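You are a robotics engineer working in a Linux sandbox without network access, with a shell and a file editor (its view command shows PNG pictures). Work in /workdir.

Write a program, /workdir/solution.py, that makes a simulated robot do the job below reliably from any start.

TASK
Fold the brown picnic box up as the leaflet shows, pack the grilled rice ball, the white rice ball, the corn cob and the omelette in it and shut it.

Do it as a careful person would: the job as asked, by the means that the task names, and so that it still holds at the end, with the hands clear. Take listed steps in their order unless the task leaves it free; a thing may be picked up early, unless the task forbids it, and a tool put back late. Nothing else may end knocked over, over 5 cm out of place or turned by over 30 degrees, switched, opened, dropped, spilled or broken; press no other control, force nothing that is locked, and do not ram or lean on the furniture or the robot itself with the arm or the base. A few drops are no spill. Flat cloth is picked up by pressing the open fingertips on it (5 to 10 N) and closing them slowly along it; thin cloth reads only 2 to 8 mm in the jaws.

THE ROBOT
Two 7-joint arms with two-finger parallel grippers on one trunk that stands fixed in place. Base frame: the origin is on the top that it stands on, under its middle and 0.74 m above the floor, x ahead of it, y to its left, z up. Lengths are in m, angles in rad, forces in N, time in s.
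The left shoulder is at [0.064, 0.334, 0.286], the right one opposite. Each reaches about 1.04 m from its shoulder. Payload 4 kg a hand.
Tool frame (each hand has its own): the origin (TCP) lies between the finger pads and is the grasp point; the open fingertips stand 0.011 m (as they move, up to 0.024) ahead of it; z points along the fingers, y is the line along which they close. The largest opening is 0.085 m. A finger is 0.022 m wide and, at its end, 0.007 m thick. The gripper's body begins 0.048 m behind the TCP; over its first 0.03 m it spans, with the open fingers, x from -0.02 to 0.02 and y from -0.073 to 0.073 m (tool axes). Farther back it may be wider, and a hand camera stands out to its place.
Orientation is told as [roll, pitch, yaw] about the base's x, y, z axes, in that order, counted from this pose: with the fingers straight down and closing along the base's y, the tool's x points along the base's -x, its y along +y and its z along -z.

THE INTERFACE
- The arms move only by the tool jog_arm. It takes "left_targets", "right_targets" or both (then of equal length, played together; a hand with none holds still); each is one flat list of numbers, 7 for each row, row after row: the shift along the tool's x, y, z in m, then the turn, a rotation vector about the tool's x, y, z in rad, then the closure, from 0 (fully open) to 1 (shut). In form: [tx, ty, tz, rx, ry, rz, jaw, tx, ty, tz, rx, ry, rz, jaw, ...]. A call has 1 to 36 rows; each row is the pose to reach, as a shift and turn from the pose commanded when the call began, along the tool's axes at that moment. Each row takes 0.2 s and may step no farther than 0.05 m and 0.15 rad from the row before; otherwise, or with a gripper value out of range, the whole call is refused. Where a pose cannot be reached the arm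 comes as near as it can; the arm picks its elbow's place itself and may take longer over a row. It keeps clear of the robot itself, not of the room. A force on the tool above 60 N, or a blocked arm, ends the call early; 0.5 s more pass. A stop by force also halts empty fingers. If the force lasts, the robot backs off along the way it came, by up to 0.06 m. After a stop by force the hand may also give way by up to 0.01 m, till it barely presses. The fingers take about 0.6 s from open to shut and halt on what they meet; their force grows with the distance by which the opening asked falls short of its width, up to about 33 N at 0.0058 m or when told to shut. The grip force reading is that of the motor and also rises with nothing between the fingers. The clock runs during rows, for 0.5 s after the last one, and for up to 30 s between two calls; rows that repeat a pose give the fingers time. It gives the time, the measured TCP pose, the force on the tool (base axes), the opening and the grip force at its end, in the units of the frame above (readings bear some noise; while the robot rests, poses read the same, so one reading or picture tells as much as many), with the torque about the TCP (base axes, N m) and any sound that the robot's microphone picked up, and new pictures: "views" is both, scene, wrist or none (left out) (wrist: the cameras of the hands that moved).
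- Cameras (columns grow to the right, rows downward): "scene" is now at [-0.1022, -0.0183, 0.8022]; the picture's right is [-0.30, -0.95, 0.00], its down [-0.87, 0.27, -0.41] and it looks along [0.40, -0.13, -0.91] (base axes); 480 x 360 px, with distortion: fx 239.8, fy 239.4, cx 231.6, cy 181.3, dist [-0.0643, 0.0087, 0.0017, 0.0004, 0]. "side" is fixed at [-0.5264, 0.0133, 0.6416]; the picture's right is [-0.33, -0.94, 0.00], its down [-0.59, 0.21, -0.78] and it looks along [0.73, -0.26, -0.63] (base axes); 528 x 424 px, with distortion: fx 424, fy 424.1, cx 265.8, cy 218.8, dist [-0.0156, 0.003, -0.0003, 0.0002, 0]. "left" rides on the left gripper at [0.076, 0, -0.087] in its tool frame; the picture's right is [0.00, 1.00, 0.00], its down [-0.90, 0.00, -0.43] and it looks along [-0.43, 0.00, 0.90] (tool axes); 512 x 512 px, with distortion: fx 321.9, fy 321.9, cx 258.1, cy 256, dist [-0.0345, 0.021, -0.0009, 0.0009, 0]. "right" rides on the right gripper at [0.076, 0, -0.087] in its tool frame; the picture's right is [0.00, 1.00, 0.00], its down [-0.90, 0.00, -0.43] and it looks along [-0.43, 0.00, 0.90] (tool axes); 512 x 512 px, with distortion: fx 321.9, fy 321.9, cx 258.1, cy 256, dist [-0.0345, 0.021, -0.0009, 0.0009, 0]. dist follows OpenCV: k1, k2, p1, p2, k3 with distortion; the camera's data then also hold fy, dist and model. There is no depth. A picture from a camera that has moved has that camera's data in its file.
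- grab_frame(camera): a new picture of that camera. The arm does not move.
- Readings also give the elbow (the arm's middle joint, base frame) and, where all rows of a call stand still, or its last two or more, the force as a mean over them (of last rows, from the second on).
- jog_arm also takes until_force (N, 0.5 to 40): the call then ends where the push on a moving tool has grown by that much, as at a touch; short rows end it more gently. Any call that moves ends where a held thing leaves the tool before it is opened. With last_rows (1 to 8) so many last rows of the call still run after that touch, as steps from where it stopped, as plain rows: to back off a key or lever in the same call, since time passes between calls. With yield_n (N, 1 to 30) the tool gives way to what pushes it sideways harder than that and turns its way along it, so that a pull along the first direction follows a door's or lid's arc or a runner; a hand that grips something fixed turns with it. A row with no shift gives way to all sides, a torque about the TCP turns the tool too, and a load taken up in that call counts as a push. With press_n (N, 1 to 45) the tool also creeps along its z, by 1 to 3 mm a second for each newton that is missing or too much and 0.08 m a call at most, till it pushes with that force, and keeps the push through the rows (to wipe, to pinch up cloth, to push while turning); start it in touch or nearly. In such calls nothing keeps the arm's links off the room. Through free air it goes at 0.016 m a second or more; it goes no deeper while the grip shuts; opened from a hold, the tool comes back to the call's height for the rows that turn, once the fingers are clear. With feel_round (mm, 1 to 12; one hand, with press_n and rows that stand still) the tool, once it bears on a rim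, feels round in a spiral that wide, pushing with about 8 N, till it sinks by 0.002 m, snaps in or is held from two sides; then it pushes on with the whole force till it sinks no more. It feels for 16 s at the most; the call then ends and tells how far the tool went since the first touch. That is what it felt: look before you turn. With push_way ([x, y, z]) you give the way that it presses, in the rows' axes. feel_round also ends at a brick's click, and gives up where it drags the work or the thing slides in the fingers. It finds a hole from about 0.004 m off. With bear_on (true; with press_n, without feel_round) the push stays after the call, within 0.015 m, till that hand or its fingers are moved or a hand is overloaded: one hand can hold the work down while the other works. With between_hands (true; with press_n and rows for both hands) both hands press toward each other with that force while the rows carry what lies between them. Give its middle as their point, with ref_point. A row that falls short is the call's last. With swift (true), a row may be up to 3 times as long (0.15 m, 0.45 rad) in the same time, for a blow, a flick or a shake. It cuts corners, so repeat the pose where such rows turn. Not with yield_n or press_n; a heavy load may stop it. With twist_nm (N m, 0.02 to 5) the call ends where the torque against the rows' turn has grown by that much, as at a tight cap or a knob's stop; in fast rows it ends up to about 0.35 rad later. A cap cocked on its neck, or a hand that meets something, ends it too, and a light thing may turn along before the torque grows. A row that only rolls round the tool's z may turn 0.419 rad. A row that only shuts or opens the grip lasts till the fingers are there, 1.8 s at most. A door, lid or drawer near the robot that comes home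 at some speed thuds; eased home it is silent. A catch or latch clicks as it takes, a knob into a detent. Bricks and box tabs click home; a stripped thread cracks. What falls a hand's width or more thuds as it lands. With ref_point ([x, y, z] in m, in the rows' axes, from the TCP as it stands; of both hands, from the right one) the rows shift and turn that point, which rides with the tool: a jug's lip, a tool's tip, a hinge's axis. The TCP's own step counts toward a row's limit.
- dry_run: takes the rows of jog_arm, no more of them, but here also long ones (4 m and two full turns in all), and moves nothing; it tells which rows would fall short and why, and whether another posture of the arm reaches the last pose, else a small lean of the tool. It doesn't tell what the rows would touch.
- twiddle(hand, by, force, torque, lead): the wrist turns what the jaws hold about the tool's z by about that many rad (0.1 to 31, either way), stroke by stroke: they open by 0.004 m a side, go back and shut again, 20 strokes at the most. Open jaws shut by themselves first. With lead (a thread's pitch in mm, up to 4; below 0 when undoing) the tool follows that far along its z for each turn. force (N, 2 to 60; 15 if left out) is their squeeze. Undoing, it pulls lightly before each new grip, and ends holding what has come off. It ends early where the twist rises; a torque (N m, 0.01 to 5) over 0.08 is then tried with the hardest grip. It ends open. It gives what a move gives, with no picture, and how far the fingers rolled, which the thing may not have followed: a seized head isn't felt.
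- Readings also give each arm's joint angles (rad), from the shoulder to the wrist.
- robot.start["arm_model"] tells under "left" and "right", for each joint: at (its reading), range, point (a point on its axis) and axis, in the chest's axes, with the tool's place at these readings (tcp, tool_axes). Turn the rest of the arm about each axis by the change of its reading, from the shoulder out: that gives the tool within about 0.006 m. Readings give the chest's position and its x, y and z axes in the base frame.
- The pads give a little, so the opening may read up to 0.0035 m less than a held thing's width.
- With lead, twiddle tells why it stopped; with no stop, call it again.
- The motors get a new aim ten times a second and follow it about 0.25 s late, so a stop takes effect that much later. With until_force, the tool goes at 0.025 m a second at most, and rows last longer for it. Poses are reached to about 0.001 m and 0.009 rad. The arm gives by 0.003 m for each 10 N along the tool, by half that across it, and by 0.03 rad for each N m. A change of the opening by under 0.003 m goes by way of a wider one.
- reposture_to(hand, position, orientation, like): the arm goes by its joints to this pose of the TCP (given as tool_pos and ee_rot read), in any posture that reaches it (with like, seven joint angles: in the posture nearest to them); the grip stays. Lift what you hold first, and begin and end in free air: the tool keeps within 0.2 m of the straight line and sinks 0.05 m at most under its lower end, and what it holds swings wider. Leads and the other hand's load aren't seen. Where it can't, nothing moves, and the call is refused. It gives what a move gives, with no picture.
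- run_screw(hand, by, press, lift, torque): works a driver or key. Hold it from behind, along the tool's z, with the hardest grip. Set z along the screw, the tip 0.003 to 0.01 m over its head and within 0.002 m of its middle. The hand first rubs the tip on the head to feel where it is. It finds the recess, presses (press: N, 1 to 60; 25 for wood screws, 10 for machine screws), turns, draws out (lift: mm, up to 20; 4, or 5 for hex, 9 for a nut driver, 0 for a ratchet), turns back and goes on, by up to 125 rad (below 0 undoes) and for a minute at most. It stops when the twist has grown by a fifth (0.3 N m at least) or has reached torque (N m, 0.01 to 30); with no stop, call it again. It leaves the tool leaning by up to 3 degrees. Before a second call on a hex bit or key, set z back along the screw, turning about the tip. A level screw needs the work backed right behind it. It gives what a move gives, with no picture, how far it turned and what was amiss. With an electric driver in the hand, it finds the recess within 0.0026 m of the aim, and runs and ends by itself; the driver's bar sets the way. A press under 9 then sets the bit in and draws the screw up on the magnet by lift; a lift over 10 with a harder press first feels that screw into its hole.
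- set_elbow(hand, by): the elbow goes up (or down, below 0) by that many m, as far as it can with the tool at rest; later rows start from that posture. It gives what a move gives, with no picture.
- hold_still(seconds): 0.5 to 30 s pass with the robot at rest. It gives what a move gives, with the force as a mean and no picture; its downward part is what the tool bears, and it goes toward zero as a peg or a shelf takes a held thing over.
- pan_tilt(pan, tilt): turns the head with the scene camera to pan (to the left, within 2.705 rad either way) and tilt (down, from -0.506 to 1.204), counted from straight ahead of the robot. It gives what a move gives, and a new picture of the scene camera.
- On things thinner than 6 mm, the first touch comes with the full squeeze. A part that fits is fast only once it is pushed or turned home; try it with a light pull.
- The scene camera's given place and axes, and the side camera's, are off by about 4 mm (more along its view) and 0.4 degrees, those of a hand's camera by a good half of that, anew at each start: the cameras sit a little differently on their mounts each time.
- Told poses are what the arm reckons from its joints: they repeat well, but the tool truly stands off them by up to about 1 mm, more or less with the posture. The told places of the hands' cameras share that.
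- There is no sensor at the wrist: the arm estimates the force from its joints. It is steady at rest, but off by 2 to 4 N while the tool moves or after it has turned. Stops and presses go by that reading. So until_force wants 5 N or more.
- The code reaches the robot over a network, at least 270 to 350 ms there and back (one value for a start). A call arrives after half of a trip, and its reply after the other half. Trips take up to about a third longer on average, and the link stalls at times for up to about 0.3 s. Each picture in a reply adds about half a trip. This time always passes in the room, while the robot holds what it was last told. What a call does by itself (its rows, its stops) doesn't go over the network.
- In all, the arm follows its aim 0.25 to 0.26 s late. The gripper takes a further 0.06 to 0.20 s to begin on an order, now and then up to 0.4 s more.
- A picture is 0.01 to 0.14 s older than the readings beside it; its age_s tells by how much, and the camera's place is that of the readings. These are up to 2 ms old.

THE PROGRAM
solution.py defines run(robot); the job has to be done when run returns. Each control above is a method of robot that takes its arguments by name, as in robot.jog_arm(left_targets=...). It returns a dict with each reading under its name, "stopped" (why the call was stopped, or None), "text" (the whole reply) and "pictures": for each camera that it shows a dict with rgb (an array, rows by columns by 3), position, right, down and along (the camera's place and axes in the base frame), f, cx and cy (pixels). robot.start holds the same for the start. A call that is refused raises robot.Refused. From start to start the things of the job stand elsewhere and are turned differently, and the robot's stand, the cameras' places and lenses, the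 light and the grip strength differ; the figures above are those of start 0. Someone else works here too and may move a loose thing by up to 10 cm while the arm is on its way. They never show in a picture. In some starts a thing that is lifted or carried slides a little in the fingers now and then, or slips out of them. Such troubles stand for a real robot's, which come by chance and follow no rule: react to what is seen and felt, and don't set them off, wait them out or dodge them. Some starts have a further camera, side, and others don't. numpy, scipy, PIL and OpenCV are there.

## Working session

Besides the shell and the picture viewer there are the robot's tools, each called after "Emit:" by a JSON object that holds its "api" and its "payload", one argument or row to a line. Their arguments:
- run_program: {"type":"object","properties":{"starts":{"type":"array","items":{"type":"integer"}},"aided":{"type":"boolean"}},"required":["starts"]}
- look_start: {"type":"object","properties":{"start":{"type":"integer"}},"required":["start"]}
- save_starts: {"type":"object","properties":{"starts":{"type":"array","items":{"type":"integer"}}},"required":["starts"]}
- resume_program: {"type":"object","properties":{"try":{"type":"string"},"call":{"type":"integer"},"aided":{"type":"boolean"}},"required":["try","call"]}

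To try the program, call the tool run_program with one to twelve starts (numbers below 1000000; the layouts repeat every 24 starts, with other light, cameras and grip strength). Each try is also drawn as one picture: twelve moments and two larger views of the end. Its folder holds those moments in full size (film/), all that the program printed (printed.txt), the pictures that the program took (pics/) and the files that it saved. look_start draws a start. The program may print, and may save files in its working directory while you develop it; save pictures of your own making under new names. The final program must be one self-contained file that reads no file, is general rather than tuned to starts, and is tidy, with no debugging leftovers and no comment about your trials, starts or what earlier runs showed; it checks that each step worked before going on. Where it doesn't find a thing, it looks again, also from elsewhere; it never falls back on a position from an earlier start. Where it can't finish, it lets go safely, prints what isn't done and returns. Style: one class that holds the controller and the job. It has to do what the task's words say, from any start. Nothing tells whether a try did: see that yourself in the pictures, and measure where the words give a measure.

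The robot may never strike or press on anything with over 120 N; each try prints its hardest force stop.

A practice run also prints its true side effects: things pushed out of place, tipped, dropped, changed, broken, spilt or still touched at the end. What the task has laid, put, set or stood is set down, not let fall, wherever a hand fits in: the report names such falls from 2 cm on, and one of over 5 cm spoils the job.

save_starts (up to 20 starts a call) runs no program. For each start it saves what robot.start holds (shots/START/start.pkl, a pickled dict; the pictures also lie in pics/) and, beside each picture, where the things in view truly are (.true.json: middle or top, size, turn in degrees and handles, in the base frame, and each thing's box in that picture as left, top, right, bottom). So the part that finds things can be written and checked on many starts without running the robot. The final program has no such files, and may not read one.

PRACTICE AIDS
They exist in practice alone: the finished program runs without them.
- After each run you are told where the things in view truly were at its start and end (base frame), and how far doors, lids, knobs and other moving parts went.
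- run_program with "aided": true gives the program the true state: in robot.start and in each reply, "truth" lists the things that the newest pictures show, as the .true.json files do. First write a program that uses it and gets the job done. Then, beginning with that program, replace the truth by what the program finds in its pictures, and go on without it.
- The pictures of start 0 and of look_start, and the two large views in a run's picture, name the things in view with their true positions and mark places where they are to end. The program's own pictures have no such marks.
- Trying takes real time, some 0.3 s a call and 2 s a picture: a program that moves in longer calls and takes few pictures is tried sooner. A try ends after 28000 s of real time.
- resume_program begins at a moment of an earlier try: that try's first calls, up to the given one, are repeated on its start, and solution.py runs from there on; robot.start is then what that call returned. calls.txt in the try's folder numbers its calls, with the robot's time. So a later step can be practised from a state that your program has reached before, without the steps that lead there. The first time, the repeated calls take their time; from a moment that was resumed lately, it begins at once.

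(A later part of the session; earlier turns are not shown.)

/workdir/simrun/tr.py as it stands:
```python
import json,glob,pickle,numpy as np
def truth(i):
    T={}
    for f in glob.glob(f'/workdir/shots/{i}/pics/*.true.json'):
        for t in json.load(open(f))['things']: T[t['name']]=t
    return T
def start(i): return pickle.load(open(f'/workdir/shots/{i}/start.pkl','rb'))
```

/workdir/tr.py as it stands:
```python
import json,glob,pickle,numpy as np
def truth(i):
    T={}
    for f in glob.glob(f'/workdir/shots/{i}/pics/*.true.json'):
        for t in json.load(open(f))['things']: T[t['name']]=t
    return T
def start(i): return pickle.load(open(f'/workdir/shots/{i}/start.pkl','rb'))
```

```bash
cd /workdir && cat src/d_look.py src/dev.py ea.py
```

```text
    # ---------------------------------------------------------------- looking

    def view(self, reading, name):
        robot = np.concatenate([self.present_spheres(hand) for hand in HANDS] + [self.columns(), POST])
        return make_view(name, reading["pictures"][name], robot)

    def corrected(self, views):
        return [nudged(view, self.errors[CAMERAS.index(view.name)]) for view in views]

    def past_leaflet(self, views):
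        return [masked(view, [placed(self.leaflet, LEAFLET_CORNERS)]) for view in views]

    def past_box(self, views):
        shapes = [placed(frame, panel.outline) for frame, panel in zip(box_frames(self.box, self.angles), PANELS.values())]
        return [masked(view, shapes) for view in views]

    def camera(self, name):
        return self.head if name == "scene" else self.tool(name) @ self.mounts[name]

    def turn_head(self, pan, tilt):
        self.reading = self.robot.pan_tilt(pan=float(np.clip(pan, -2.7, 2.7)), tilt=float(min(tilt, 1.2)))
        self.head = camera_frame(self.reading["pictures"]["scene"])
        return self.view(self.reading, "scene")

    def look(self, points, cameras=CAMERAS):
        """Views from those of the cameras that have some of the points before them; the head is turned to them."""
        views = []
        for name in cameras:
            local = placed(np.linalg.inv(self.camera(name)), points)
            in_field = (np.abs(local[:, :2]).max(1) < 0.78 * local[:, 2]) & (local[:, 2] < 0.6)
            if name == "scene" and unit(local.mean(0))[2] < 0.94:
                x, y, z = points.mean(0) - self.head[:3, 3]
                views.append(self.turn_head(np.arctan2(y, x), np.arctan2(-z, np.hypot(x, y))))
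            elif name == "scene" or in_field.mean() > 0.05:
                views.append(self.view(self.robot.grab_frame(camera=name), name))
        return views

    def look_closely(self, target, distance, hands=HANDS):
        """Bring a hand's camera over the target, to a place from which it was not seen lately, and give its view."""
        moves = []
        for hand in hands:
            strokes, mount = [], self.mounts[hand]
            for axes, _ in leaning_attitudes((0, 18, 35), range(0, 360, 30)):
                along = axes @ mount[:3, 2]
                eye = target - along * distance
                sight = np.insert(np.linspace(eye, target, 12)[:-3], 3, 0, axis=1)
                free = min(sphere_gap(sight, self.columns()), block_gap(sight, self.surroundings(False)))
                if -along[2] > 0.8 and all(np.linalg.norm(eye - seen) > 0.3 * distance for seen in self.eyes[-3:]):
                    strokes.append(Stroke(pose(eye - axes @ mount[:3, 3], axes)[None], np.array([MAX_OPENING]), [1],
                                          3 * (1 + along[2]) + 20 * max(0.07 - free, 0)))
            moves += self.moves(strokes, np.eye(4), [hand])[:40:10]
        for move in sorted(moves, key=lambda move: move.cost):
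            with contextlib.suppress(NoWay):
                self.reach(move)
                self.eyes.append(self.camera(move.hand)[:3, 3])
                return self.look(target[None], [move.hand])
        return []

    def blind_spot(self, views):
        """A spot of the table, most likely amid a large part that none of the views shows."""
        cells = placed(self.table, np.stack(np.meshgrid(*np.linspace(-TABLE_HALF, TABLE_HALF, 40).T, 0), -1)[:, :, 0])
        seen = sum(sampled(view.shades, pixels(view, cells))[..., 3] for view in self.past_leaflet(views)) > 0
        free = block_gap(np.insert(cells, 3, 0, axis=-1)[:, :, None], self.loose_things(False)) > 0.02
        odds = ndimage.gaussian_filter(free * (1.0 - seen), 3, mode="constant").ravel() ** 4 + 1e-12
        return self.random.choice(cells.reshape(-1, 3), p=odds / odds.sum())

    # ---------------------------------------------------------------- finding things

    def survey(self):
        """Look all round, then closely, and find the table and everything on it."""
        if self.table is not None:
            self.withdraw()
        aside = self.random.uniform(-.3, .3)
        views = [self.turn_head(pan + aside, 1.15) for pan in (-2.25, -.75, .75, 2.25)]
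        self.find_table(self.corrected(views))
        views += self.find_box(views)
        self.leaflet = search(self.corrected(views), PATTERNS["leaflet"], self.leaflet, (.02, .02, 4), (.005, .005, 1)).frame
        views += self.find_board(views)
        for name in FOODS:
            if name in self.pending:
                views += self.find_food(name, views)

    def find_table(self, views):
        """Find the table and the leaflet, which faces away from the counter."""
        table = search(views, PATTERNS["table"], np.eye(4), (.64, .64, 90), (.04, .04, 5))
        leaflet = search(views, PATTERNS["leaflet"], table.frame, (*TABLE_HALF, 180), (.025, .025, 9))
        if table.match < 0.4 or leaflet.match < 0.33:
            raise Trouble("the table and the leaflet cannot be made out")
        self.table = table.frame @ flat_pose(0, 0, 180 * (table.frame[:, 0] @ leaflet.frame[:, 1] < 0))
        self.leaflet = leaflet.frame

    def find_box(self, views):
        """Find the box anywhere on the table and measure it with the hands' cameras; returns the new views."""
        found = search(self.past_leaflet(self.corrected(views)), box_pattern(EZ, self.angles), self.table,
                       (*TABLE_HALF, 180), (.025, .025, 7.5))
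        middle = EY * np.percentile(card_points([self.angles])[:, 1], (0, 100)).mean()
        guesses = [found.frame, found.frame @ pose(2 * middle, turn(EZ, 180))] + [self.box] * (self.box is not None)
        if self.box is None:
            self.box = found.frame
        close = [view for hand in HANDS for view in self.look_closely(placed(found.frame, middle), 0.42, [hand])]
        self.measure_box(LOOSE, close + views, guesses)
        return close

    def find_board(self, views):
        """Find the serving board, looking into blind spots if need be; returns the new views."""
        new, target = [], None
        for _ in range(8):
            seen = self.past_box(self.past_leaflet(self.corrected(views + new)))
            found = search(seen, PATTERNS["board"], self.table, (*TABLE_HALF, 90), (.02, .02, 10))
            likely = found.match > 0.5 and found.share > 0.4
            if likely and target is not None and np.linalg.norm(target - found.frame[:3, 3]) < 0.08:
                self.board = found.frame
                return new
            target = found.frame[:3, 3] if likely else self.blind_spot(views + new)
            new += self.look_closely(target, 0.36)
        raise Trouble("the serving board cannot be found")

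    def spot_food(self, name, views, guess, span):
        """The best find of a food within the span (x, y) of a guessed frame, standing on the board or lower."""
        for span in (span, (.016, .016)):
            found = search(self.corrected(views), PATTERNS[name], guess, (*span, FOOD_TURNS[name]), (.008, .008, 20))
            on_board = np.all(np.abs(place_of(np.linalg.inv(self.board) @ found.frame)[:2]) < BOARD[:2])
            in_box = np.all(np.abs(place_of(np.linalg.inv(self.box) @ found.frame)[:2]) < 0.085)
            guess = pose(EZ * (BOARD[2] if on_board else CARD * in_box)) @ flat_pose(*place_of(found.frame))
        return found

    def note_food(self, name, views, guess, span):
        """Note where a food is if the views show it well, and tell whether they do; one inside the box is packed."""
        found = self.spot_food(name, views, guess, span) if views else None
        if not found or found.match < FOOD_MATCH or found.share < 0.6:
            return False
        food = self.foods[name] = Food(found.frame, SHAPES[name][:, :2], SHAPES[name][0, 2])
        in_box = np.linalg.inv(self.box) @ food.frame
        if "back" not in self.pending and np.all(np.abs(placed(in_box, SHAPES[name])[:, :2] - [0, .002]) < ROOM_HALF):
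            self.packed[name] = self.foods.pop(name)._replace(frame=in_box)
            self.pending.remove(name)
        return True

    def find_food(self, name, views):
        """Find a food anywhere on the table with a hand's camera; returns the new views."""
        close, far = ([view for view in views if (view.name == "scene") == kind] for kind in (False, True))
        new, guess = [], pose(EZ * BOARD[2]) @ self.table
        for attempt in range(10):
            if self.note_food(name, close + new, pose(EZ * BOARD[2]) @ self.board, BOARD[:2]) or self.note_food(name, new[-1:] or close, guess, TABLE_HALF):
                return new
            places = [self.board, self.box] if attempt else [self.spot_food(name, far, guess, TABLE_HALF).frame]
            new += self.look_closely(places[attempt - 1][:3, 3] if attempt < 3 else self.blind_spot(close + new), 0.36)
        raise Trouble(f"the {name} cannot be found")

    # ---------------------------------------------------------------- measuring the box

    def fitted_box(self, views, angles, slack, guesses):
        """The best fit of the box at a guessed place, or at one near by that its outline in a view suggests."""
        fits = [fit_box(views, guess, angles, self.errors, self.trust, slack) for guess in guesses]
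        for guess, view in itertools.product(guesses, self.corrected(views[:3])):
            pattern = box_pattern(placed(np.linalg.inv(guess), view.frame[:3, 3]), angles)
            found = search([view], pattern, guess, (.11, .11, 28), (.012, .012, 4))
            if found.match > 0.4 and all(apart(found.frame, fit.box, (.003, .003, 1.5)) for fit in fits):
                fits.append(fit_box(views, found.frame, angles, self.errors, self.trust, LOOSE))
        return max(fits, key=lambda fit: fit.score + (fit is fits[0]) * (25 if slack is FIRM else 5))

    def fitted_creases(self, views, fit, chain):
        """The best fit with this chain of creases in any state, and by how much it beats unlike states."""
        seen = [nudged(view, fit.errors[CAMERAS.index(view.name)]) for view in views]
        fits = [fit._replace(score=fit.score + 6)] + [fit_box(views, fit.box, angles, self.errors, self.trust, LOOSE)
                                                      for angles in likely_angles(seen, fit.box, fit.angles, chain)]
        best = max(fits, key=lambda fit: fit.score)
        return best, best.score - max((fit.score for fit in fits if np.abs(
            slopes_of(fit.angles, chain) - slopes_of(best.angles, chain)).max() > 15), default=0)

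    def measure_box(self, slack, views=None, guesses=None):
        """Measure the place of the box, and the creases of a fold just tried; if they stand right, it is done."""
        name = self.tried
        angles, chains = (recipe(name, self.angles).result, crease_chains(name)) if name else (self.angles, [])
        points = placed(self.box, card_points([angles]))
        views = self.past_leaflet(views or self.look(points))
        for attempt in range(4):
            fit, leads = self.fitted_box(views, angles, slack, guesses or [self.box]), []
            for chain in chains:
                fit, lead = self.fitted_creases(views, fit, chain)
                leads.append(lead)
            settled = not name or (leads[0] > 5 or attempt > 1) and (stands_right(name, fit.angles) or attempt)
            if settled and fit.match > 0.5 and np.all(fit.doubt < BOX_DOUBT * (1 + attempt)):
                break
            if self.holder or attempt == 3:
                raise Trouble("the box cannot be made out")
            panel = PANELS[name or "floor"]
            target = placed(fit.box @ panel_frames(angles)[name or "floor"], panel.outline.mean(0))
            views = self.past_leaflet(self.look_closely(target, 0.33)) + views
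        self.box, self.tried = fit.box, None
        self.angles = {**angles, **{crease: fit.angles[crease] for chain in chains for crease in sum(chain, ())}}
        if slack is LOOSE and fit.match > 0.6:
            self.errors, self.trust = fit.errors, fit.trust
        if name and stands_right(name, self.angles):
            self.pending.remove(name)
        elif name == "front" and not stands_right("inner", self.angles):
            self.pending.insert(0, "inner")


import pickle, time, copy, sys, base64
np.set_printoptions(precision=3, suppress=True, linewidth=200)
TN = {'front wall': 'front', 'wall top': 'ridge', 'inner wall': 'inner', 'back wall': 'back', 'lid flap': 'flap',
      'left lid wing': 'left wing', 'right lid wing': 'right wing'}
LAY = LAYOUTS_HERE
def true_state(things):
    T = {t['name']: t for t in things}
    ang = {TN.get(n[17:], n[17:]): t['now'] for n, t in T.items() if 'now' in t and n.startswith('brown')}
    b = T.get('brown picnic box')
    if b is None: return None, ang, T
    A, B = [[0, 0]], [b['centre'][:2]]
    for n, t in T.items():
        k = TN.get(n[17:], n[17:])
        if 'pivot' in t and k in PANELS:
            p = PANELS[k].parent; ok = True
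            while p != 'floor': ok &= p in ang; p = PANELS[p].parent
            if ok and 'wing' not in k:
                A.append(placed(panel_frames(ang)[PANELS[k].parent], PANELS[k].hinge)[:2]); B.append(t['pivot'][:2])
    A, B = np.array(A, float), np.array(B); yaw = b['yaw']
    if len(A) > 2:
        a, c = A - A.mean(0), B - B.mean(0)
        yaw = np.degrees(np.arctan2((a[:, 0] * c[:, 1] - a[:, 1] * c[:, 0]).sum(), (a * c).sum()))
    c = B.mean(0) - turn(EZ, yaw)[:2, :2] @ A.mean(0)
    if 'back' not in ang and 'lid' in ang:
        p = placed(np.linalg.inv(flat_pose(*c, yaw)), T['brown picnic box lid']['pivot']); ang['back'] = np.degrees(np.arctan2(p[2] - .0016, p[1] - .0866))
    return flat_pose(*c, yaw), ang, T
def short(ang): return ' '.join(f"{''.join(w[0] for w in k.split()) if ' ' in k else k}={v:.0f}" for k, v in sorted(ang.items()) if abs(v) > 1)
def fp(b): return f"({b[0,3]*1000:.1f},{b[1,3]*1000:.1f},{yaw_of(b):.1f})"
ARM = ARM_HERE
def true_food(name, t):
    a = np.radians(np.arange(0, 360, 10)); ring = np.stack([np.cos(a), np.sin(a)], 1)
    if 'rice' in name:
        o = np.concatenate([ring * .0095 + .0208 * np.array([np.cos(b), np.sin(b)]) for b in np.radians([90, 210, 330])])
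        o = cv2.convexHull(o.astype(np.float32))[:, 0].astype(float)
    elif 'corn' in name: o = ring * .0235
    else: o = np.array([[-1, -1], [1, -1], [1, 1], [-1, 1]]) * [.026, .017]
    return Food(pose((*t['centre'][:2], t['foot_top_z'][0]), turn(EZ, t['yaw'])) @ pose((0, -.0045 * ('rice' in name), 0)), o, t['foot_top_z'][1] - t['foot_top_z'][0])
class Tap:
    def __init__(s, r): s.r, s.n, s.start, s.Refused, s.heard = r, 0, r.start, r.Refused, []
    def __getattr__(s, k):
        f = getattr(s.r, k)
        def g(**a):
            s.n += 1; out = f(**a)
            s.heard += [f"{s.n}:{out['text'][out['text'].index('heard'):][:40].splitlines()[0]}"] if 'heard' in out['text'] else []
            s.heard += [f"{s.n}:STOP {out['stopped'].split(':')[-1][:40]}"] if out.get('stopped') else []
            return out
        return g
def abbr(n): return ''.join(w[0] for w in n.split()) if ' ' in n else n[:5]
def off(a, b, sym=360):
    e = place_of(np.linalg.inv(b) @ a); return f"({e[0]*1000:.0f},{e[1]*1000:.0f},{(e[2] + sym / 2) % sym - sym / 2:.1f})"
class Dev(PicnicPacker):
    def __init__(self, robot):
        if 'arm_model' not in robot.start: robot.start['arm_model'] = ARM
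        for c in CAMERAS:
            if c not in robot.start.setdefault('pictures', {}): robot.start['pictures'].update(robot.grab_frame(camera=c)['pictures'])
        super().__init__(robot)
    def layout(self, i):
        L = LAY[i % 24]
        self.table, self.leaflet, self.board, self.box = (flat_pose(*L[k]) for k in ('table', 'leaflet', 'board', 'box'))
    def describe(self, m):
        R = self.box[:3, :3].T @ m.stroke.poses[1][:3, :3]; p = placed(np.linalg.inv(self.box) @ m.stroke.poses[1], [0, 0, .024]) * 1000
        return f"{m.hand[0]}({p[0]:.0f},{p[1]:.0f})z({R[0,2]:.1f},{R[1,2]:.1f})x({R[0,0]:.1f},{R[1,0]:.1f})"
STATE = 'table leaflet board box angles foods packed pending tried errors trust'.split()
class Logged(Dev):
    """the real program, with a log (log.txt) that compares its beliefs with the truth when that is given"""
    stepwise = {}; step = None
    def __init__(self, robot):
        super().__init__(Tap(robot)); self.things = []; self.record = []; self.batch = []; self.t0 = time.time(); self.lines = []; self.states = {}
    def log(self, text):
        self.lines.append(' '.join([f"#{self.robot.n}", text] + self.robot.heard)); self.robot.heard.clear()
    def view(self, reply, name):
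        self.things += reply.get('truth', []); pic = dict(reply['pictures'][name]); pic['rgb'] = cv2.imencode('.png', pic['rgb'])[1]
        self.batch.append(dict(name=name, pic=pic, joints={h: self.joints(h) for h in HANDS}, opening=dict(self.opening), call=self.robot.n))
        return super().view(reply, name)
    def state(self): return copy.deepcopy({k: getattr(self, k) for k in STATE})
    def digest(self, what, before):
        box, ang, T = true_state(self.things)
        if self.batch: self.record.append(dict(what=what, views=self.batch, T=T, box=box, ang=ang, angles={**self.angles, **ang}, before=before, after=self.state(), step=self.step))
        self.things, self.batch = [], []; self.T = {**getattr(self, 'T', {}), **T}
        return box, ang
    def fitted_box(self, views, *a):
        f = super().fitted_box(views, *a); self.fits.append(f"{''.join(v.name[0] for v in views)} m{f.match:.2f} s{f.score:.0f} d{f.doubt[:2].max() * 1000:.1f}"); return f
    def fitted_creases(self, views, fit, chain):
        f, lead = super().fitted_creases(views, fit, chain); self.fits[-1] += f" [{','.join('%.0f' % x for x in slopes_of(f.angles, chain))} m{f.match:.2f} l{lead:.0f}]"; return f, lead
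    def measure_box(self, slack, *a):
        before, self.fits = self.state(), []
        try: super().measure_box(slack, *a)
        finally:
            box, ang = self.digest('check' if before['tried'] else 'measure', before); n = before['tried']
            self.log(f"  r{len(self.record) - 1} {'FIRM' if slack is FIRM else 'loose'} {' / '.join(self.fits)} moved{off(self.box, before['box'])}" + (f" err{off(self.box, box)} " if box is not None else ' ')
                     + short({k: v for k, v in ang.items() if abs(v - self.angles.get(k, 0)) > 7 or n and k in sum(crease_chains(n)[0], ())}))
    def note_food(self, name, views, *a):
        before = self.state(); self.spotted = None; ok = super().note_food(name, views, *a); self.digest('food', before); f = self.spotted
        if f: self.log(f"  r{len(self.record) - 1} {abbr(name)} {'ok' if ok else 'NO'} m{f.match:.2f} sh{f.share:.2f} z{f.frame[2, 3] * 1000:.0f}" + (f" err{off(f.frame, true_food(name, self.T[name]).frame, 2 * FOOD_TURNS[name] or 1e-3)} tilt {self.T[name].get('tilt')}" if name in self.T else '')
                       + (f" in{fp(self.packed[name].frame)}" if name in self.packed else ''))
        return ok
    def spot_food(self, *a): self.spotted = super().spot_food(*a); return self.spotted
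    def survey(self):
        self.log('SURVEY'); super().survey(); T = self.T
        self.log(f"  table{fp(self.table)} leaflet{fp(self.leaflet)} board{fp(self.board)} " + (f"errs {off(self.leaflet, flat_pose(*T['leaflet']['centre'][:2], T['leaflet']['yaw']) @ pose((0, -.0965, 0)))}" if 'leaflet' in T else '')
                 + (f" {off(self.board, flat_pose(*T['pale serving board']['centre'][:2], T['pale serving board']['yaw']), 180)}" if 'pale serving board' in T else ''))
    def check_grip(self, name, move):
        self.log(f"  w{self.reading[move.hand + '_gripper_width'] * 1000:.1f}/{move.stroke.openings[2] * 1000:.1f} g{self.reading[move.hand + '_grip_force']:.0f}"); super().check_grip(name, move)
    def choose(self, names):
        self.states[self.robot.n] = self.state(); self.step = None; n, p = super().choose(names); self.step = n; self.states[self.robot.n] = self.state()
        self.log(f"{abbr(n).upper()} {p.cost:.1f} {self.describe(p.work)} {self.describe(p.hold) if p.hold else ''} at{fp(self.box)} t{time.time() - self.t0:.0f}"); return n, p
    def shift_box(self, way):
        self.log(f"SHIFT {len(way)} to {fp(flat_pose(*way[-1]))} t{time.time() - self.t0:.0f}"); super().shift_box(way)
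    def free_hands(self): self.log(f"TROUBLE {sys.exc_info()[1]}"); super().free_hands()
    def play(self, move, first=1, last=None, shift=np.eye(4)):
        n = len(move.stroke.poses)
        if self.step not in self.stepwise or n < 5: return super().play(move, first, last, shift)
        for k in range(n)[first:last]:
            super().play(move, k, k + 1, shift)
            if k < self.stepwise[self.step]: continue
            h = move.hand; box, ang, _ = true_state(sum((self.robot.grab_frame(camera=c)['truth'] for c in CAMERAS), [])); box = self.box if box is None else box
            T = np.linalg.inv(box) @ self.tool(h); w = self.reading[h + '_gripper_width']; last_ang = getattr(self, 'last_ang', {})
            print(' ', k, ((T[:3, 3] + T[:3, 2] * tip_reach(min(w, .085))) * 1000).round(0), 'F', *((box[:3, :3].T @ self.force(x)).round(0) for x in (h, OTHER[h])), 'w%.1f g%.0f' % (w * 1000, self.reading[h + '_grip_force']),
                  fp(np.linalg.inv(self.box) @ box), short({a: v for a, v in ang.items() if abs(v - last_ang.get(a, 0)) > 1.5})); self.last_ang = {**last_ang, **ang}
    def restore(self, text):
        self.__dict__.update(pickle.loads(base64.b64decode(text))); self.T = {}
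        def once(): del self.survey
        self.survey = once
    def do_job(self):
        try: super().do_job(); self.log(f'END real {time.time() - self.t0:.0f}'); print(self.lines[-1])
        finally:
            open('log.txt', 'w').write('\n'.join(self.lines) + '\n'); pickle.dump(self.states, open('states.pkl', 'wb'))
            pickle.dump(dict(record=self.record, start={k: v for k, v in self.robot.start.items() if k != 'pictures'}, mounts=self.mounts), open('looks.pkl', 'wb'))


def run(robot):
    global MAX_SETBACKS
    MAX_SETBACKS = 1
    Logged(robot).do_job()
```

```bash
cd /workdir && cat src/e_job.py
```

```text
    # ---------------------------------------------------------------- choosing the next step

    def fold_plan(self, how, box):
        """The best way to follow a recipe with the box in this place, or None."""
        if self.box_room(box[:2, 3], yaw_of(box), how.swept) < MARGIN:
            return None
        works, plans = self.moves(how.works, box), []
        spots = placed(np.linalg.inv(self.table) @ box, [hold.poses[-1][:3, 3] for hold in how.holds])
        borne = np.flatnonzero((np.abs(spots[:, :2]) < TABLE_HALF - 0.03).all(1))
        for hand in HANDS:
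            own = [move for move in works if move.hand == hand]
            sample = [how.holds[i] for i in self.random.permutation(borne)[:500]]
            holds = own and self.moves(sample, box, [OTHER[hand]])
            if holds:
                plans.append(self.pair(own, holds, box[:3, :3] @ how.along, how.joined))
        return min(filter(None, plans), key=lambda plan: plan.cost, default=None)

    def pack_plan(self, name, box):
        """The best way to take a food to a free corner of the box in this place, or None."""
        food = self.foods[name]
        others = ([food_block(other) for key, other in self.foods.items() if key != name]
                  + [food_block(other, box) for other in self.packed.values()]
                  + panel_blocks(box, self.angles, list(PANELS)[1:]))
        goals = np.array([box @ pose(slot, turn(EZ, yaw)) for slot in SLOTS for yaw in range(0, 360, 30) if all(
            np.linalg.norm(other.frame[:3, 3] - slot) > .055 for other in self.packed.values())])
        best = None
        for lean in LEANS if len(goals) else ():
            if best and best.cost < (lean / 40) ** 2 + 0.3:
                break
            strokes = []
            for grip in food_grips(food, lean):
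                taking = block_gap(hand_spheres(food.frame @ grip.poses[1], grip.openings[1]), others)
                if taking > 0 and self.moves([grip], food.frame, with_board=False):
                    leaving = block_gap(hand_spheres(goals @ grip.poses[2], grip.openings[2] + .013), others)
                    tight = 60 * (max(.012 - taking, 0) + np.maximum(.008 - leaving, 0))
                    strokes += [packing(grip._replace(penalty=grip.penalty + tight[i]), food.frame, goals[i], bulge)
                                for i in np.argsort(tight + self.random.random(len(goals)) / 5)[:8] if leaving[i] > 0
                                for bulge in (0, -.25, .25, -.55, .55)]
            strokes = [s for s in strokes if block_gap(hand_spheres(s.poses[3:11], s.openings[3]), others).min() > .012]
            for move in self.moves(strokes, np.eye(4), with_board=False)[:1]:
                if not best or move.cost < best.cost:
                    best = Plan(move.cost, move, None)
        return best

    def plans(self, recipes, box):
        """The plans for those of the steps that can be done with the box in this place."""
        plans = {name: self.fold_plan(how, box) if how else self.pack_plan(name, box) for name, how in recipes.items()}
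        return {name: plan for name, plan in plans.items() if plan}

    def choose(self, names):
        """The easiest of these steps and its plan; the box is first shifted if that makes them easier."""
        recipes = {name: None if name in FOODS else recipe(name, self.angles) for name in names}
        self.chart_table()
        plans = self.plans(recipes, self.box)
        for shifts in range(4):
            if any(plan.cost < EASY_COST + shifts for plan in plans.values()):
                break
            way = self.way_to_better_place(recipes, worth(plans))
            if way is None:
                break
            self.shift_box(way)
            plans = self.plans(recipes, self.box)
        if not plans:
            raise Trouble("the hands cannot get at the " + " or the ".join(names))
        return min(plans.items(), key=lambda item: item[1].cost)

    # ---------------------------------------------------------------- shifting the box

    def ways_for_box(self):
        """Chains of places (x, y, yaw) along which the box can slide, with their costs; cheap ones tend to come first.

        A fingertip can draw the flat blank along, but cannot turn it.
        """
        here, points = place_of(self.box), card_points([self.angles])
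        middle = (36, 36, 45)
        places = here + (np.stack(np.indices((73, 73, 90)), -1) - middle) * LATTICE
        on_table = (np.abs((places[:, :, 0, :2] - self.table[:2, 3]) @ self.table[:2, :2]) < TABLE_HALF).all(-1)
        on_table[0], on_table[:, 0] = False, False

        def room_for(local):
            room = np.full(places.shape[:3], -1.0)
            room[on_table] = np.stack([self.box_room(places[on_table, 0, :2], yaw, local)
                                       for yaw in places[0, 0, :, 2]], -1)
            return room

        room = room_for(np.concatenate([points, FLOOR_FEET]))
        steps = np.linalg.norm((places - here) / LATTICE, axis=-1)
        # Flat card passes under the robot's feet, but is better kept from them; the floor must not end under one.
        tolls = LATTICE[0] * np.where(room_for(points[::2] + EZ) > 0, 1.0, 2.0)
        tolls[room < np.minimum(room[middle] - 0.003 + 0.002 * steps, BOX_MARGIN)] = np.inf
        if not self.walls():
            tolls[:, :, np.arange(90) != middle[2]] = np.inf
        costs, before = cheapest_ways(tolls, middle)
        floor = np.concatenate([along_outline(PANELS["floor"].outline * share, .04) for share in (1, .4)])
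        goals = np.flatnonzero(np.isfinite(costs) & (room_for(floor + EZ).ravel() > 0) & (costs > 0))
        for goal in goals[np.argsort((costs[goals] + 0.05) ** 2 * self.random.random(len(goals)))]:
            cells = [goal]
            while before[cells[-1]] >= 0:
                cells.append(before[cells[-1]])
            way = places.reshape(-1, 3)[cells[::-1]]
            way[:, 2] = np.unwrap(way[:, 2], period=360)
            yield costs[goal], np.concatenate([way[:-1:2], way[-1:]])

    def way_to_better_place(self, recipes, present_worth):
        """The places along which to shift the box so that the steps become easier, or None."""
        found = []
        for count, (cost, way) in enumerate(itertools.islice(self.ways_for_box(), 4000)):
            if count > 40 and len(found) >= 8 or count > (150 if present_worth else 500) and (found or present_worth):
                break
            gain = worth(self.plans(recipes, flat_pose(*way[-1]))) - present_worth - 0.3
            if gain > 0 and self.can_shift(way):
                found.append((gain - cost, way))
        return max(found, key=lambda item: item[0])[1] if found else None

    def walls(self):
        """The walls by which the box can be held."""
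        return [name for name in SIDES + ("front",) if name not in self.pending]

    def shifting_move(self, way):
        """A move that takes the box as far along the way as one grip can, and the rest of the way."""
        grips = [grip for wall in self.walls() for grip in wall_grips(wall, self.angles)]
        grips = grips or clear_of_card(press_strokes([(0, .015, 0)]), [self.angles])
        box = flat_pose(*way[0])
        shifts = [np.linalg.inv(box) @ flat_pose(*place) for place in way[1:None if self.walls() else 5]]
        while shifts:
            moves = self.moves([carrying(grip, shifts) for grip in grips], box)
            if moves:
                return moves[0], way[len(shifts):]
            shifts = shifts[:len(shifts) * 2 // 3]
        return None, way

    def can_shift(self, way):
        move, rest = self.shifting_move(way)
        return move is not None and (len(rest) == 1 or self.can_shift(rest))

    def shift_box(self, way):
        """Slide the box along the way, by a wall or, while it is flat, under a fingertip."""
        while len(way) > 1 and not apart(self.box, flat_pose(*way[0]), (.04, .04, 5)):
            move, way = self.shifting_move(np.concatenate([[place_near(self.box, way[0])], way[1:]]))
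            if move is None:
                return
            planned = self.box
            self.reach(move)
            self.take_hold(move, DRAG_FORCE)
            pressed = self.aim[move.hand] @ np.linalg.inv(move.stroke.poses[1])
            self.play(move, first=2 + bool(self.walls()), last=-2, shift=pressed)
            self.set_opening(move.hand, move.stroke.openings[-1])
            self.play(move, first=-1)
            self.box, self.holder = flat_pose(*way[0]) @ np.linalg.inv(planned) @ self.box, None
            self.measure_box(FIRM if self.walls() else LOOSE)

    # ---------------------------------------------------------------- the steps

    def box_shift(self):
        """Measure by how much the box stands off the place for which the moves were planned."""
        planned = self.box
        self.measure_box(FIRM)
        if apart(planned, self.box, (.008, .008, 3)):
            raise Amiss("the box is not where it was")
        return self.box @ np.linalg.inv(planned)

    def press_down(self, hand, force):
        """Press the fingertips, which touch the card, down with about this force."""
        for _ in range(4):
            missing = force - self.force(hand)[2]
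            if abs(missing) < 0.12 * force:
                return
            self.jog(hand, [pose(-EZ * missing * ARM_GIVE[2]) @ self.aim[hand]] * 2, rows=2)

    def bear_on(self, hand, push, unloaded):
        """Make the fingertips, which touch the card, push on it with about this force vector."""
        axes = self.aim[hand][:3, :3]
        for _ in range(4):
            missing = push + self.force(hand) - unloaded
            if np.linalg.norm(missing) < 4:
                return
            self.jog(hand, [pose(axes @ (ARM_GIVE * (missing @ axes))) @ self.aim[hand]] * 2, rows=2)

    def take_hold(self, hold, force):
        """Pinch a wall of the box or press on its card with this force; returns the box's shift from its planned place."""
        hand, contact = hold.hand, hold.stroke.poses[1]
        self.holder = hand
        if hold.stroke.openings[0]:
            self.descend(hand, contact)
            self.set_opening(hand, 0)
        else:
            unloaded = self.force(hand)
            self.descend(hand, pose(EZ * 0.004) @ contact)
            self.jog(hand, [contact], rows=2)
            lever = WRIST_LEVER * np.linalg.norm(contact[:2, 2])
            self.bear_on(hand, -EZ * min(force, WRIST_TORQUE / (lever + 1e-3)), unloaded)
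        return self.box_shift()

    def crease(self, plan, shift):
        """Fold a panel right over and keep it pressed there till the crease has set."""
        self.play(plan.work, last=16, shift=shift)
        self.press_down(plan.work.hand, CREASE_FORCE)
        self.reading = self.robot.hold_still(seconds=DWELL)
        self.play(plan.work, first=16, shift=shift)

    def turn_ear(self, plan, shift):
        self.play(plan.work, shift=shift)

    def roll_front(self, plan, shift):
        self.play(plan.work, last=-2, shift=shift)
        self.reading = self.robot.hold_still(seconds=DWELL)
        self.play(plan.work, first=-2, shift=shift)

    def tuck_front(self, plan, shift):
        work = plan.work
        self.play(work, last=5, shift=shift)
        for key in range(5, len(work.joints) - 1):
            try:
                self.play(work, key, key + 1, shift)
            except Trouble as trouble:
                # When the wall gives way between the fingers, the robot takes that for a lost grip.
                if "left the tool" not in str(trouble):
                    raise
                self.play(work, key, key + 1, shift)
            width = self.reading[work.hand + "_gripper_width"]
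            if width > .036 and self.reading[work.hand + "_grip_force"] > 18 or width > .015 > work.stroke.openings[key]:
                self.set_opening(work.hand, MAX_OPENING)
                raise Trouble("the inner wall is caught across the fingers")
        self.press_down(work.hand, TAB_FORCE)
        self.play(work, first=-1, shift=shift)

    def raise_back(self, plan, shift):
        self.play(plan.work, last=10, shift=shift)
        self.reading = self.robot.hold_still(seconds=DWELL)
        self.play(plan.work, first=10, last=-2, shift=shift)
        self.set_opening(plan.work.hand, plan.work.stroke.openings[-1])
        self.play(plan.work, first=-1, shift=shift)

    def shut_lid(self, plan, shift):
        work, hold = plan.work, plan.hold
        self.play(work, last=10, shift=shift)
        self.set_opening(hold.hand, 0)
        self.holder = work.hand
        self.travel({hold.hand: hold.joints[0]})
        self.play(hold, last=2, shift=shift)
        self.holder = hold.hand
        self.play(work, first=10, last=14, shift=shift)
        self.jog(work.hand, [shift @ work.stroke.poses[14]], rows=5, partner=[shift @ hold.stroke.poses[2]])
        self.jog(work.hand, [shift @ work.stroke.poses[15]], rows=5, partner=[shift @ hold.stroke.poses[3]])
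        self.play(work, first=16, shift=shift)
        self.reading = self.robot.hold_still(seconds=2 * DWELL)

    def lift(self, hand):
        """Ease the hand off what it presses on, and raise it clear."""
        rise = max(HOVER + .04 - self.aim[hand][2, 3], .05)
        self.jog(hand, [pose(EZ * height) @ self.aim[hand] for height in (0.012, rise)], rows=3)

    def fold(self, name, plan):
        """Fold a panel as planned and see that it stays."""
        action = {"inner": self.roll_front, "front": self.tuck_front, "back": self.raise_back, "lid": self.shut_lid,
                  **dict.fromkeys(EARS, self.turn_ear)}.get(name, self.crease)
        if name == "lid":
            self.reach(plan.work)
            shift = self.box_shift()
        else:
            self.reach(plan.hold, plan.work)
            shift = self.take_hold(plan.hold, HOLD_FORCE)
        self.tried = name
        action(plan, shift)
        self.set_opening(self.holder, plan.hold.stroke.openings[0])
        self.lift(self.holder)
        self.holder = None
        self.measure_box(LOOSE)
        if name in self.pending:
            raise Amiss(f"the {name} has not stayed folded")

    def pack(self, name, plan):
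        """Take a food from where it lies and set it down in the box."""
        move, planned = plan.work, self.foods[name].frame
        hand, (poses, openings, rows, _) = move.hand, move.stroke
        self.reach(move)
        for height in (0.035, 0):
            if not self.note_food(name, self.look(planned[None, :3, 3], [hand]), planned, (.11, .11)):
                raise Trouble(f"the {name} is not to be seen where it was")
            if apart(planned, self.foods[name].frame, (.006, .006, 12)):
                raise Amiss(f"the {name} is not where it was")
            shift = self.foods[name].frame @ np.linalg.inv(planned)
            self.descend(hand, pose(EZ * height) @ shift @ poses[1])
        self.play(move, first=2, last=3, shift=shift)
        self.check_grip(name, move)
        try:
            self.play(move, first=3, last=4, shift=shift)
            self.play(move, first=4, last=-3)
            self.check_grip(name, move)
            self.descend(hand, pose(EZ * 0.014) @ poses[-3])
        except Trouble:
            self.put_back(move)
            raise
        self.jog(hand, poses[-3:-2], rows=3, until_force=TOUCH_FORCE)
        self.set_opening(hand, openings[-1])
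        self.play(move, first=-1)
        self.measure_box(FIRM)
        goal = poses[-3] @ np.linalg.inv(poses[1]) @ planned
        if not self.note_food(name, self.look(goal[None, :3, 3], [hand]), goal, (.03, .03)) or name in self.pending:
            raise Trouble(f"the {name} is not to be seen in the box")

    def gripping(self, move):
        return self.reading[move.hand + "_gripper_width"] > move.stroke.openings[2] + 0.0008

    def check_grip(self, name, move):
        if not self.gripping(move):
            raise Trouble(f"the {name} is not in the fingers")

    def put_back(self, move):
        """Carry a food that is still in the fingers back along its way and set it down where it was taken."""
        self.reading = self.robot.hold_still(seconds=1)
        if self.gripping(move):
            way = move.stroke.poses[3:-3]
            nearest = np.linalg.norm(way[:, :2, 3] - self.tool(move.hand)[:2, 3], axis=1).argmin()
            self.jog(move.hand, way[nearest::-1], rows=3)
            self.jog(move.hand, move.stroke.poses[1:2], rows=3, until_force=TOUCH_FORCE)

    def free_hands(self):
        """Let go with both hands and raise them, the holding one last."""
        for hand in sorted(HANDS, key=lambda hand: hand == self.holder):
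            self.jog(hand, [pose(EZ * 0.002) @ self.tool(hand)], rows=3)
            if self.tool(hand)[2, 3] < 0.3:
                self.set_opening(hand, min(self.opening[hand] + 0.016, MAX_OPENING))
                self.lift(hand)
        self.holder = None

    def withdraw(self):
        for hand in sorted(HANDS, key=lambda hand: -self.tool(hand)[2, 3]):
            with contextlib.suppress(Trouble):
                self.travel({hand: self.rest_posture(hand)})

    def stage(self):
        return next(stage for stage in STAGES if self.pending[0] in stage)

    def do_step(self):
        name, plan = self.choose([name for name in self.stage() if name in self.pending])
        (self.pack if name in FOODS else self.fold)(name, plan)

    def do_job(self):
        setbacks, sure = Counter(), False
        while self.pending:
            stage = self.stage()
            try:
                (self.do_step if sure else self.survey)()
                sure = True
            except (Trouble, self.robot.Refused) as trouble:
                self.free_hands()
                setbacks[stage] += 1
                sure = isinstance(trouble, Amiss)
                if setbacks[stage] > MAX_SETBACKS + len(stage):
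                    print(f"Stopped: {trouble}. Not done: {', '.join(self.pending)}.")
                    break
                print(f"Trying again: {trouble}.")
        self.withdraw()


def run(robot):
    PicnicPacker(robot).do_job()
```

```bash
cd /workdir && ./mk ea.py && python -c "import ast;ast.parse(open('solution.py').read())" && wc solution.py && ps aux | grep sim.py | head -3
```

```text
  2017  14276 117880 solution.py
agent     7135  0.0  0.0   4320  2624 ?        S    04:59   0:00 grep sim.py
```

Emit:
{"api": "run_program", "payload": {
  "starts": [12,4,1],
  "aided": true
}}

```text
start 12: the program crashed; ended at 1144 s after 440 calls; force stops 0; side effects: none; picture: runs/056_start12/film.png
truly, at the start (base frame, m): brown picnic box middle [0.233, -0.206, 0.002], turned 54.0 degrees; grilled rice ball middle [0.313, -0.549, 0.025], turned -6.0 degrees; brown picnic box inside top [0.232, -0.205, 0.003], turned 54.0 degrees; white rice ball middle [0.41, -0.42, 0.025], turned -44.0 degrees; corn cob middle [0.36, -0.488, 0.026], turned -36.0 degrees; omelette middle [0.455, -0.357, 0.023], turned -30.0 degrees; pale serving board middle [0.383, -0.457, 0.006], turned -36.0 degrees; leaflet middle [0.385, 0.072, 0.133], turned -47.0 degrees; brown picnic box right front ear middle [0.39, -0.181, 0.002], turned to -0.0 degrees (shut 90.0, open 0.0); brown picnic box inner wall middle [0.37, -0.305, 0.002], turned to -0.0 degrees (shut 90.0, open 0.0); brown picnic box left front ear middle [0.258, -0.362, 0.002], turned to -0.0 degrees (shut 90.0, open 0.0); brown picnic box right side middle [0.299, -0.115, 0.002], turned to 0.0 degrees (shut 90.0, open 0.0); brown picnic box wall top middle [0.347, -0.289, 0.002],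 turned to -0.0 degrees (shut 90.0, open 0.0); purple wipes tub middle [0.849, -0.58, 0.286], turned -155.0 degrees; lid middle [0.849, -0.58, 0.341], turned -155.0 degrees; brown picnic box front wall middle [0.324, -0.272, 0.002], turned to -0.0 degrees (shut 90.0, open 0.0)
truly, at the end (base frame, m): brown picnic box middle [0.297, -0.243, 0.002], turned 76.0 degrees; brown picnic box inside top [0.295, -0.242, 0.003], turned 76.0 degrees; white rice ball middle [0.343, -0.212, 0.016], turned -46.0 degrees; corn cob middle [0.252, -0.269, 0.017], turned -44.0 degrees; omelette middle [0.27, -0.198, 0.014], turned -45.0 degrees
truly, parts that move: brown picnic box right front ear turns from 90 (shut) to 0 (open) degrees: -0 at the start, -72.1 to 93.6 on the way, 89.6 at the end; brown picnic box inner wall turns from 90 (shut) to 0 (open) degrees: -0 at the start, -0.5 to 108.9 on the way, 89.9 at the end; brown picnic box left front ear turns from 90 (shut) to 0 (open) degrees: -0 at the start, -40.1 to 90 on the way, 89.6 at the end; brown picnic box right side turns from 90 (shut) to 0 (open) degrees: 0 at the start, 0 to 158.9 on the way, 89.9 at the end; brown picnic box wall top turns from 90 (shut) to 0 (open) degrees: -0 at the start, -0.6 to 98 on the way, 89.3 at the end; brown picnic box front wall turns from 90 (shut) to 0 (open) degrees: -0 at the start, -0.3 to 90.4 on the way, 89.4 at the end; brown picnic box right back ear turns from 90 (shut) to 0 (open) degrees: 0 at the start, -72.1 to 97.1 on the way, 89.5 at the end; brown picnic box back wall turns from 90 (shut) to 0 (open) degrees: -0 at the start, -0.4 to 90.5 on the way, 87.6 at the end
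#440 END real 1629
Traceback (most recent call last):
  File "solution.py", line 2017, in run
    Logged(robot).do_job()
    ~~~~~~~~~~~~~~~~~~~~^^
  File "solution.py", line 2010, in do_job
    open('log.txt', 'w').write('\n'.join(self.lines) + '\n'); pickle.dump(self.states, open('states.pkl', 'wb'))
                                                              ~~~~~~~~~~~^^^^^^^^^^^^^^^^^^^^^^^^^^^^^^^^^^^^^^^
_pickle.PicklingError: Can't pickle <class '<run_path>.Food'>: import of module '<run_path>' failed

start 4: the program crashed; ended at 600 s after 231 calls; force stops 0; side effects: none; picture: runs/056_start4/film.png
truly, at the start (base frame, m): brown picnic box middle [0.281, -0.35, 0.002], turned 35.0 degrees; grilled rice ball middle [0.601, -0.513, 0.025], turned 152.0 degrees; brown picnic box inside top [0.28, -0.349, 0.003], turned 35.0 degrees; white rice ball middle [0.462, -0.597, 0.025], turned 114.0 degrees; corn cob middle [0.534, -0.552, 0.026], turned 122.0 degrees; omelette middle [0.397, -0.639, 0.023], turned 128.0 degrees; leaflet middle [0.502, -0.132, 0.133], turned -42.0 degrees; brown picnic box right lid wing middle [0.237, -0.109, 0.002], turned to 0.0 degrees (shut 90.0, open 0.0); brown picnic box right back ear middle [0.309, -0.195, 0.002], turned to 0.0 degrees (shut 90.0, open 0.0); brown picnic box inner wall middle [0.378, -0.489, 0.002], turned to -0.0 degrees (shut 90.0, open 0.0); brown picnic box wall top middle [0.362, -0.466, 0.002], turned to -0.0 degrees (shut 90.0, open 0.0); brown picnic box front wall middle [0.345, -0.442, 0.002], turned to -0.0 degrees (shut 90.0, open 0.0); brown picnic box right front ear middle [0.437, -0.379, 0.002], turned to -0.0 degrees (shut 90.0, open 0.0); pale serving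 board middle [0.501, -0.573, 0.006], turned 122.0 degrees; brown picnic box right side middle [0.373, -0.286, 0.002], turned to 0.0 degrees (shut 90.0, open 0.0); brown picnic box left front ear middle [0.253, -0.507, 0.002], turned to -0.0 degrees (shut 90.0, open 0.0)
truly, at the end (base frame, m): brown picnic box middle [0.19, -0.17, 0.002], turned 50.0 degrees; grilled rice ball middle [0.601, -0.513, 0.025], turned 152.0 degrees; brown picnic box inside top [0.188, -0.169, 0.003], turned 50.0 degrees; white rice ball middle [0.462, -0.597, 0.025], turned 114.0 degrees; corn cob middle [0.534, -0.552, 0.026], turned 122.0 degrees; omelette middle [0.397, -0.639, 0.023], turned 128.0 degrees
truly, parts that move: brown picnic box right lid wing turns from 90 (shut) to 0 (open) degrees: 0 at the start, 0 to 0.4 on the way, 0.4 at the end; brown picnic box right back ear turns from 90 (shut) to 0 (open) degrees: 0 at the start, -78.9 to 93.5 on the way, 89.4 at the end; brown picnic box inner wall turns from 90 (shut) to 0 (open) degrees: -0 at the start, -1.6 to 0.5 on the way, 0 at the end; brown picnic box wall top turns from 90 (shut) to 0 (open) degrees: -0 at the start, -0.5 to 11.8 on the way, 11.8 at the end; brown picnic box front wall turns from 90 (shut) to 0 (open) degrees: -0 at the start, -0 to 0.4 on the way, 0.3 at the end; brown picnic box right front ear turns from 90 (shut) to 0 (open) degrees: -0 at the start, -78.9 to 102.7 on the way, 89.2 at the end; brown picnic box right side turns from 90 (shut) to 0 (open) degrees: 0 at the start, 0 to 161.1 on the way, 90.6 at the end; brown picnic box left front ear turns from 90 (shut) to 0 (open) degrees: -0 at the start, -70.3 to 90.1 on the way, 88.4 at the end
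Trying again: the inner has not stayed folded.
Trying again: the hands cannot get at the inner.
Stopped: the hands cannot get at the inner. Not done: inner, front, right wing, left wing, flap, back, grilled rice ball, white rice ball, corn cob, omelette, lid.
#231 END real 808
Traceback (most recent call last):
  File "solution.py", line 2017, in run
    Logged(robot).do_job()
    ~~~~~~~~~~~~~~~~~~~~^^
  File "solution.py", line 2010, in do_job
    open('log.txt', 'w').write('\n'.join(self.lines) + '\n'); pickle.dump(self.states, open('states.pkl', 'wb'))
                                                              ~~~~~~~~~~~^^^^^^^^^^^^^^^^^^^^^^^^^^^^^^^^^^^^^^^
_pickle.PicklingError: Can't pickle <class '<run_path>.Food'>: import of module '<run_path>' failed

start 1: the program crashed; ended at 1201 s after 483 calls; force stops 0; side effects: none; picture: runs/056_start1/film.png
truly, at the start (base frame, m): brown picnic box middle [0.177, -0.175, 0.002], turned 64.0 degrees; grilled rice ball middle [0.447, -0.552, 0.025], turned -1.0 degrees; brown picnic box inside top [0.175, -0.175, 0.003], turned 64.0 degrees; white rice ball middle [0.532, -0.414, 0.025], turned -39.0 degrees; corn cob middle [0.488, -0.487, 0.026], turned -31.0 degrees; omelette middle [0.571, -0.348, 0.023], turned -25.0 degrees; leaflet middle [0.348, 0.077, 0.133], turned -43.0 degrees; brown picnic box right front ear middle [0.327, -0.123, 0.002], turned to -0.0 degrees (shut 90.0, open 0.0); brown picnic box right side middle [0.225, -0.074, 0.002], turned to 0.0 degrees (shut 90.0, open 0.0); pale serving board middle [0.508, -0.454, 0.006], turned -31.0 degrees; lid middle [0.849, -0.58, 0.341], turned -155.0 degrees; brown picnic box front wall middle [0.278, -0.224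, 0.002], turned to -0.0 degrees (shut 90.0, open 0.0); purple wipes tub middle [0.849, -0.58, 0.286], turned -155.0 degrees; brown picnic box wall top middle [0.304, -0.236, 0.002], turned to -0.0 degrees (shut 90.0, open 0.0); brown picnic box inner wall middle [0.33, -0.249, 0.002], turned to -0.0 degrees (shut 90.0, open 0.0); brown picnic box right back ear middle [0.124, -0.026, 0.002], turned to 0.0 degrees (shut 90.0, open 0.0)
truly, at the end (base frame, m): brown picnic box middle [0.315, -0.292, 0.002], turned 55.0 degrees; grilled rice ball middle [0.364, -0.276, 0.016], turned -5.0 degrees; brown picnic box inside top [0.314, -0.291, 0.003], turned 55.0 degrees; white rice ball middle [0.269, -0.297, 0.016], turned -35.0 degrees; corn cob middle [0.309, -0.239, 0.017], turned -35.0 degrees; brown picnic box left front ear middle [0.352, -0.386, 0.026], turned to 89.6 degrees (shut 90.0, open 0.0); brown picnic box wall top middle [0.384, -0.34, 0.053], turned to 89.0 degrees (shut 90.0, open 0.0); brown picnic box left side middle [0.267, -0.363, 0.027], turned to 91.4 degrees (shut 90.0, open 0.0); brown picnic box left lid wing middle [0.268, -0.354, 0.032], turned to 103.0 degrees (shut 90.0, open 0.0); pale serving board middle [0.508, -0.454, 0.006], turned -31.0 degrees
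truly, parts that move: brown picnic box right front ear turns from 90 (shut) to 0 (open) degrees: -0 at the start, -78.9 to 104.2 on the way, 89.6 at the end; brown picnic box right side turns from 90 (shut) to 0 (open) degrees: 0 at the start, 0 to 161.2 on the way, 90.6 at the end; brown picnic box front wall turns from 90 (shut) to 0 (open) degrees: -0 at the start, -0.2 to 90.4 on the way, 89.4 at the end; brown picnic box wall top turns from 90 (shut) to 0 (open) degrees: -0 at the start, -0.4 to 98 on the way, 89 at the end; brown picnic box inner wall turns from 90 (shut) to 0 (open) degrees: -0 at the start, -0.5 to 109.2 on the way, 90.2 at the end; brown picnic box right back ear turns from 90 (shut) to 0 (open) degrees: 0 at the start, -78.9 to 93.9 on the way, 89.3 at the end; brown picnic box back wall turns from 90 (shut) to 0 (open) degrees: -0 at the start, -1.3 to 90.5 on the way, 87.6 at the end; brown picnic box left front ear turns from 90 (shut) to 0 (open) degrees: -0 at the start, -78.9 to 104.1 on the way, 89.6 at the end
#483 END real 1775
Traceback (most recent call last):
  File "solution.py", line 2017, in run
    Logged(robot).do_job()
    ~~~~~~~~~~~~~~~~~~~~^^
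  File "solution.py", line 2010, in do_job
    open('log.txt', 'w').write('\n'.join(self.lines) + '\n'); pickle.dump(self.states, open('states.pkl', 'wb'))
                                                              ~~~~~~~~~~~^^^^^^^^^^^^^^^^^^^^^^^^^^^^^^^^^^^^^^^
_pickle.PicklingError: Can't pickle <class '<run_path>.Food'>: import of module '<run_path>' failed
```

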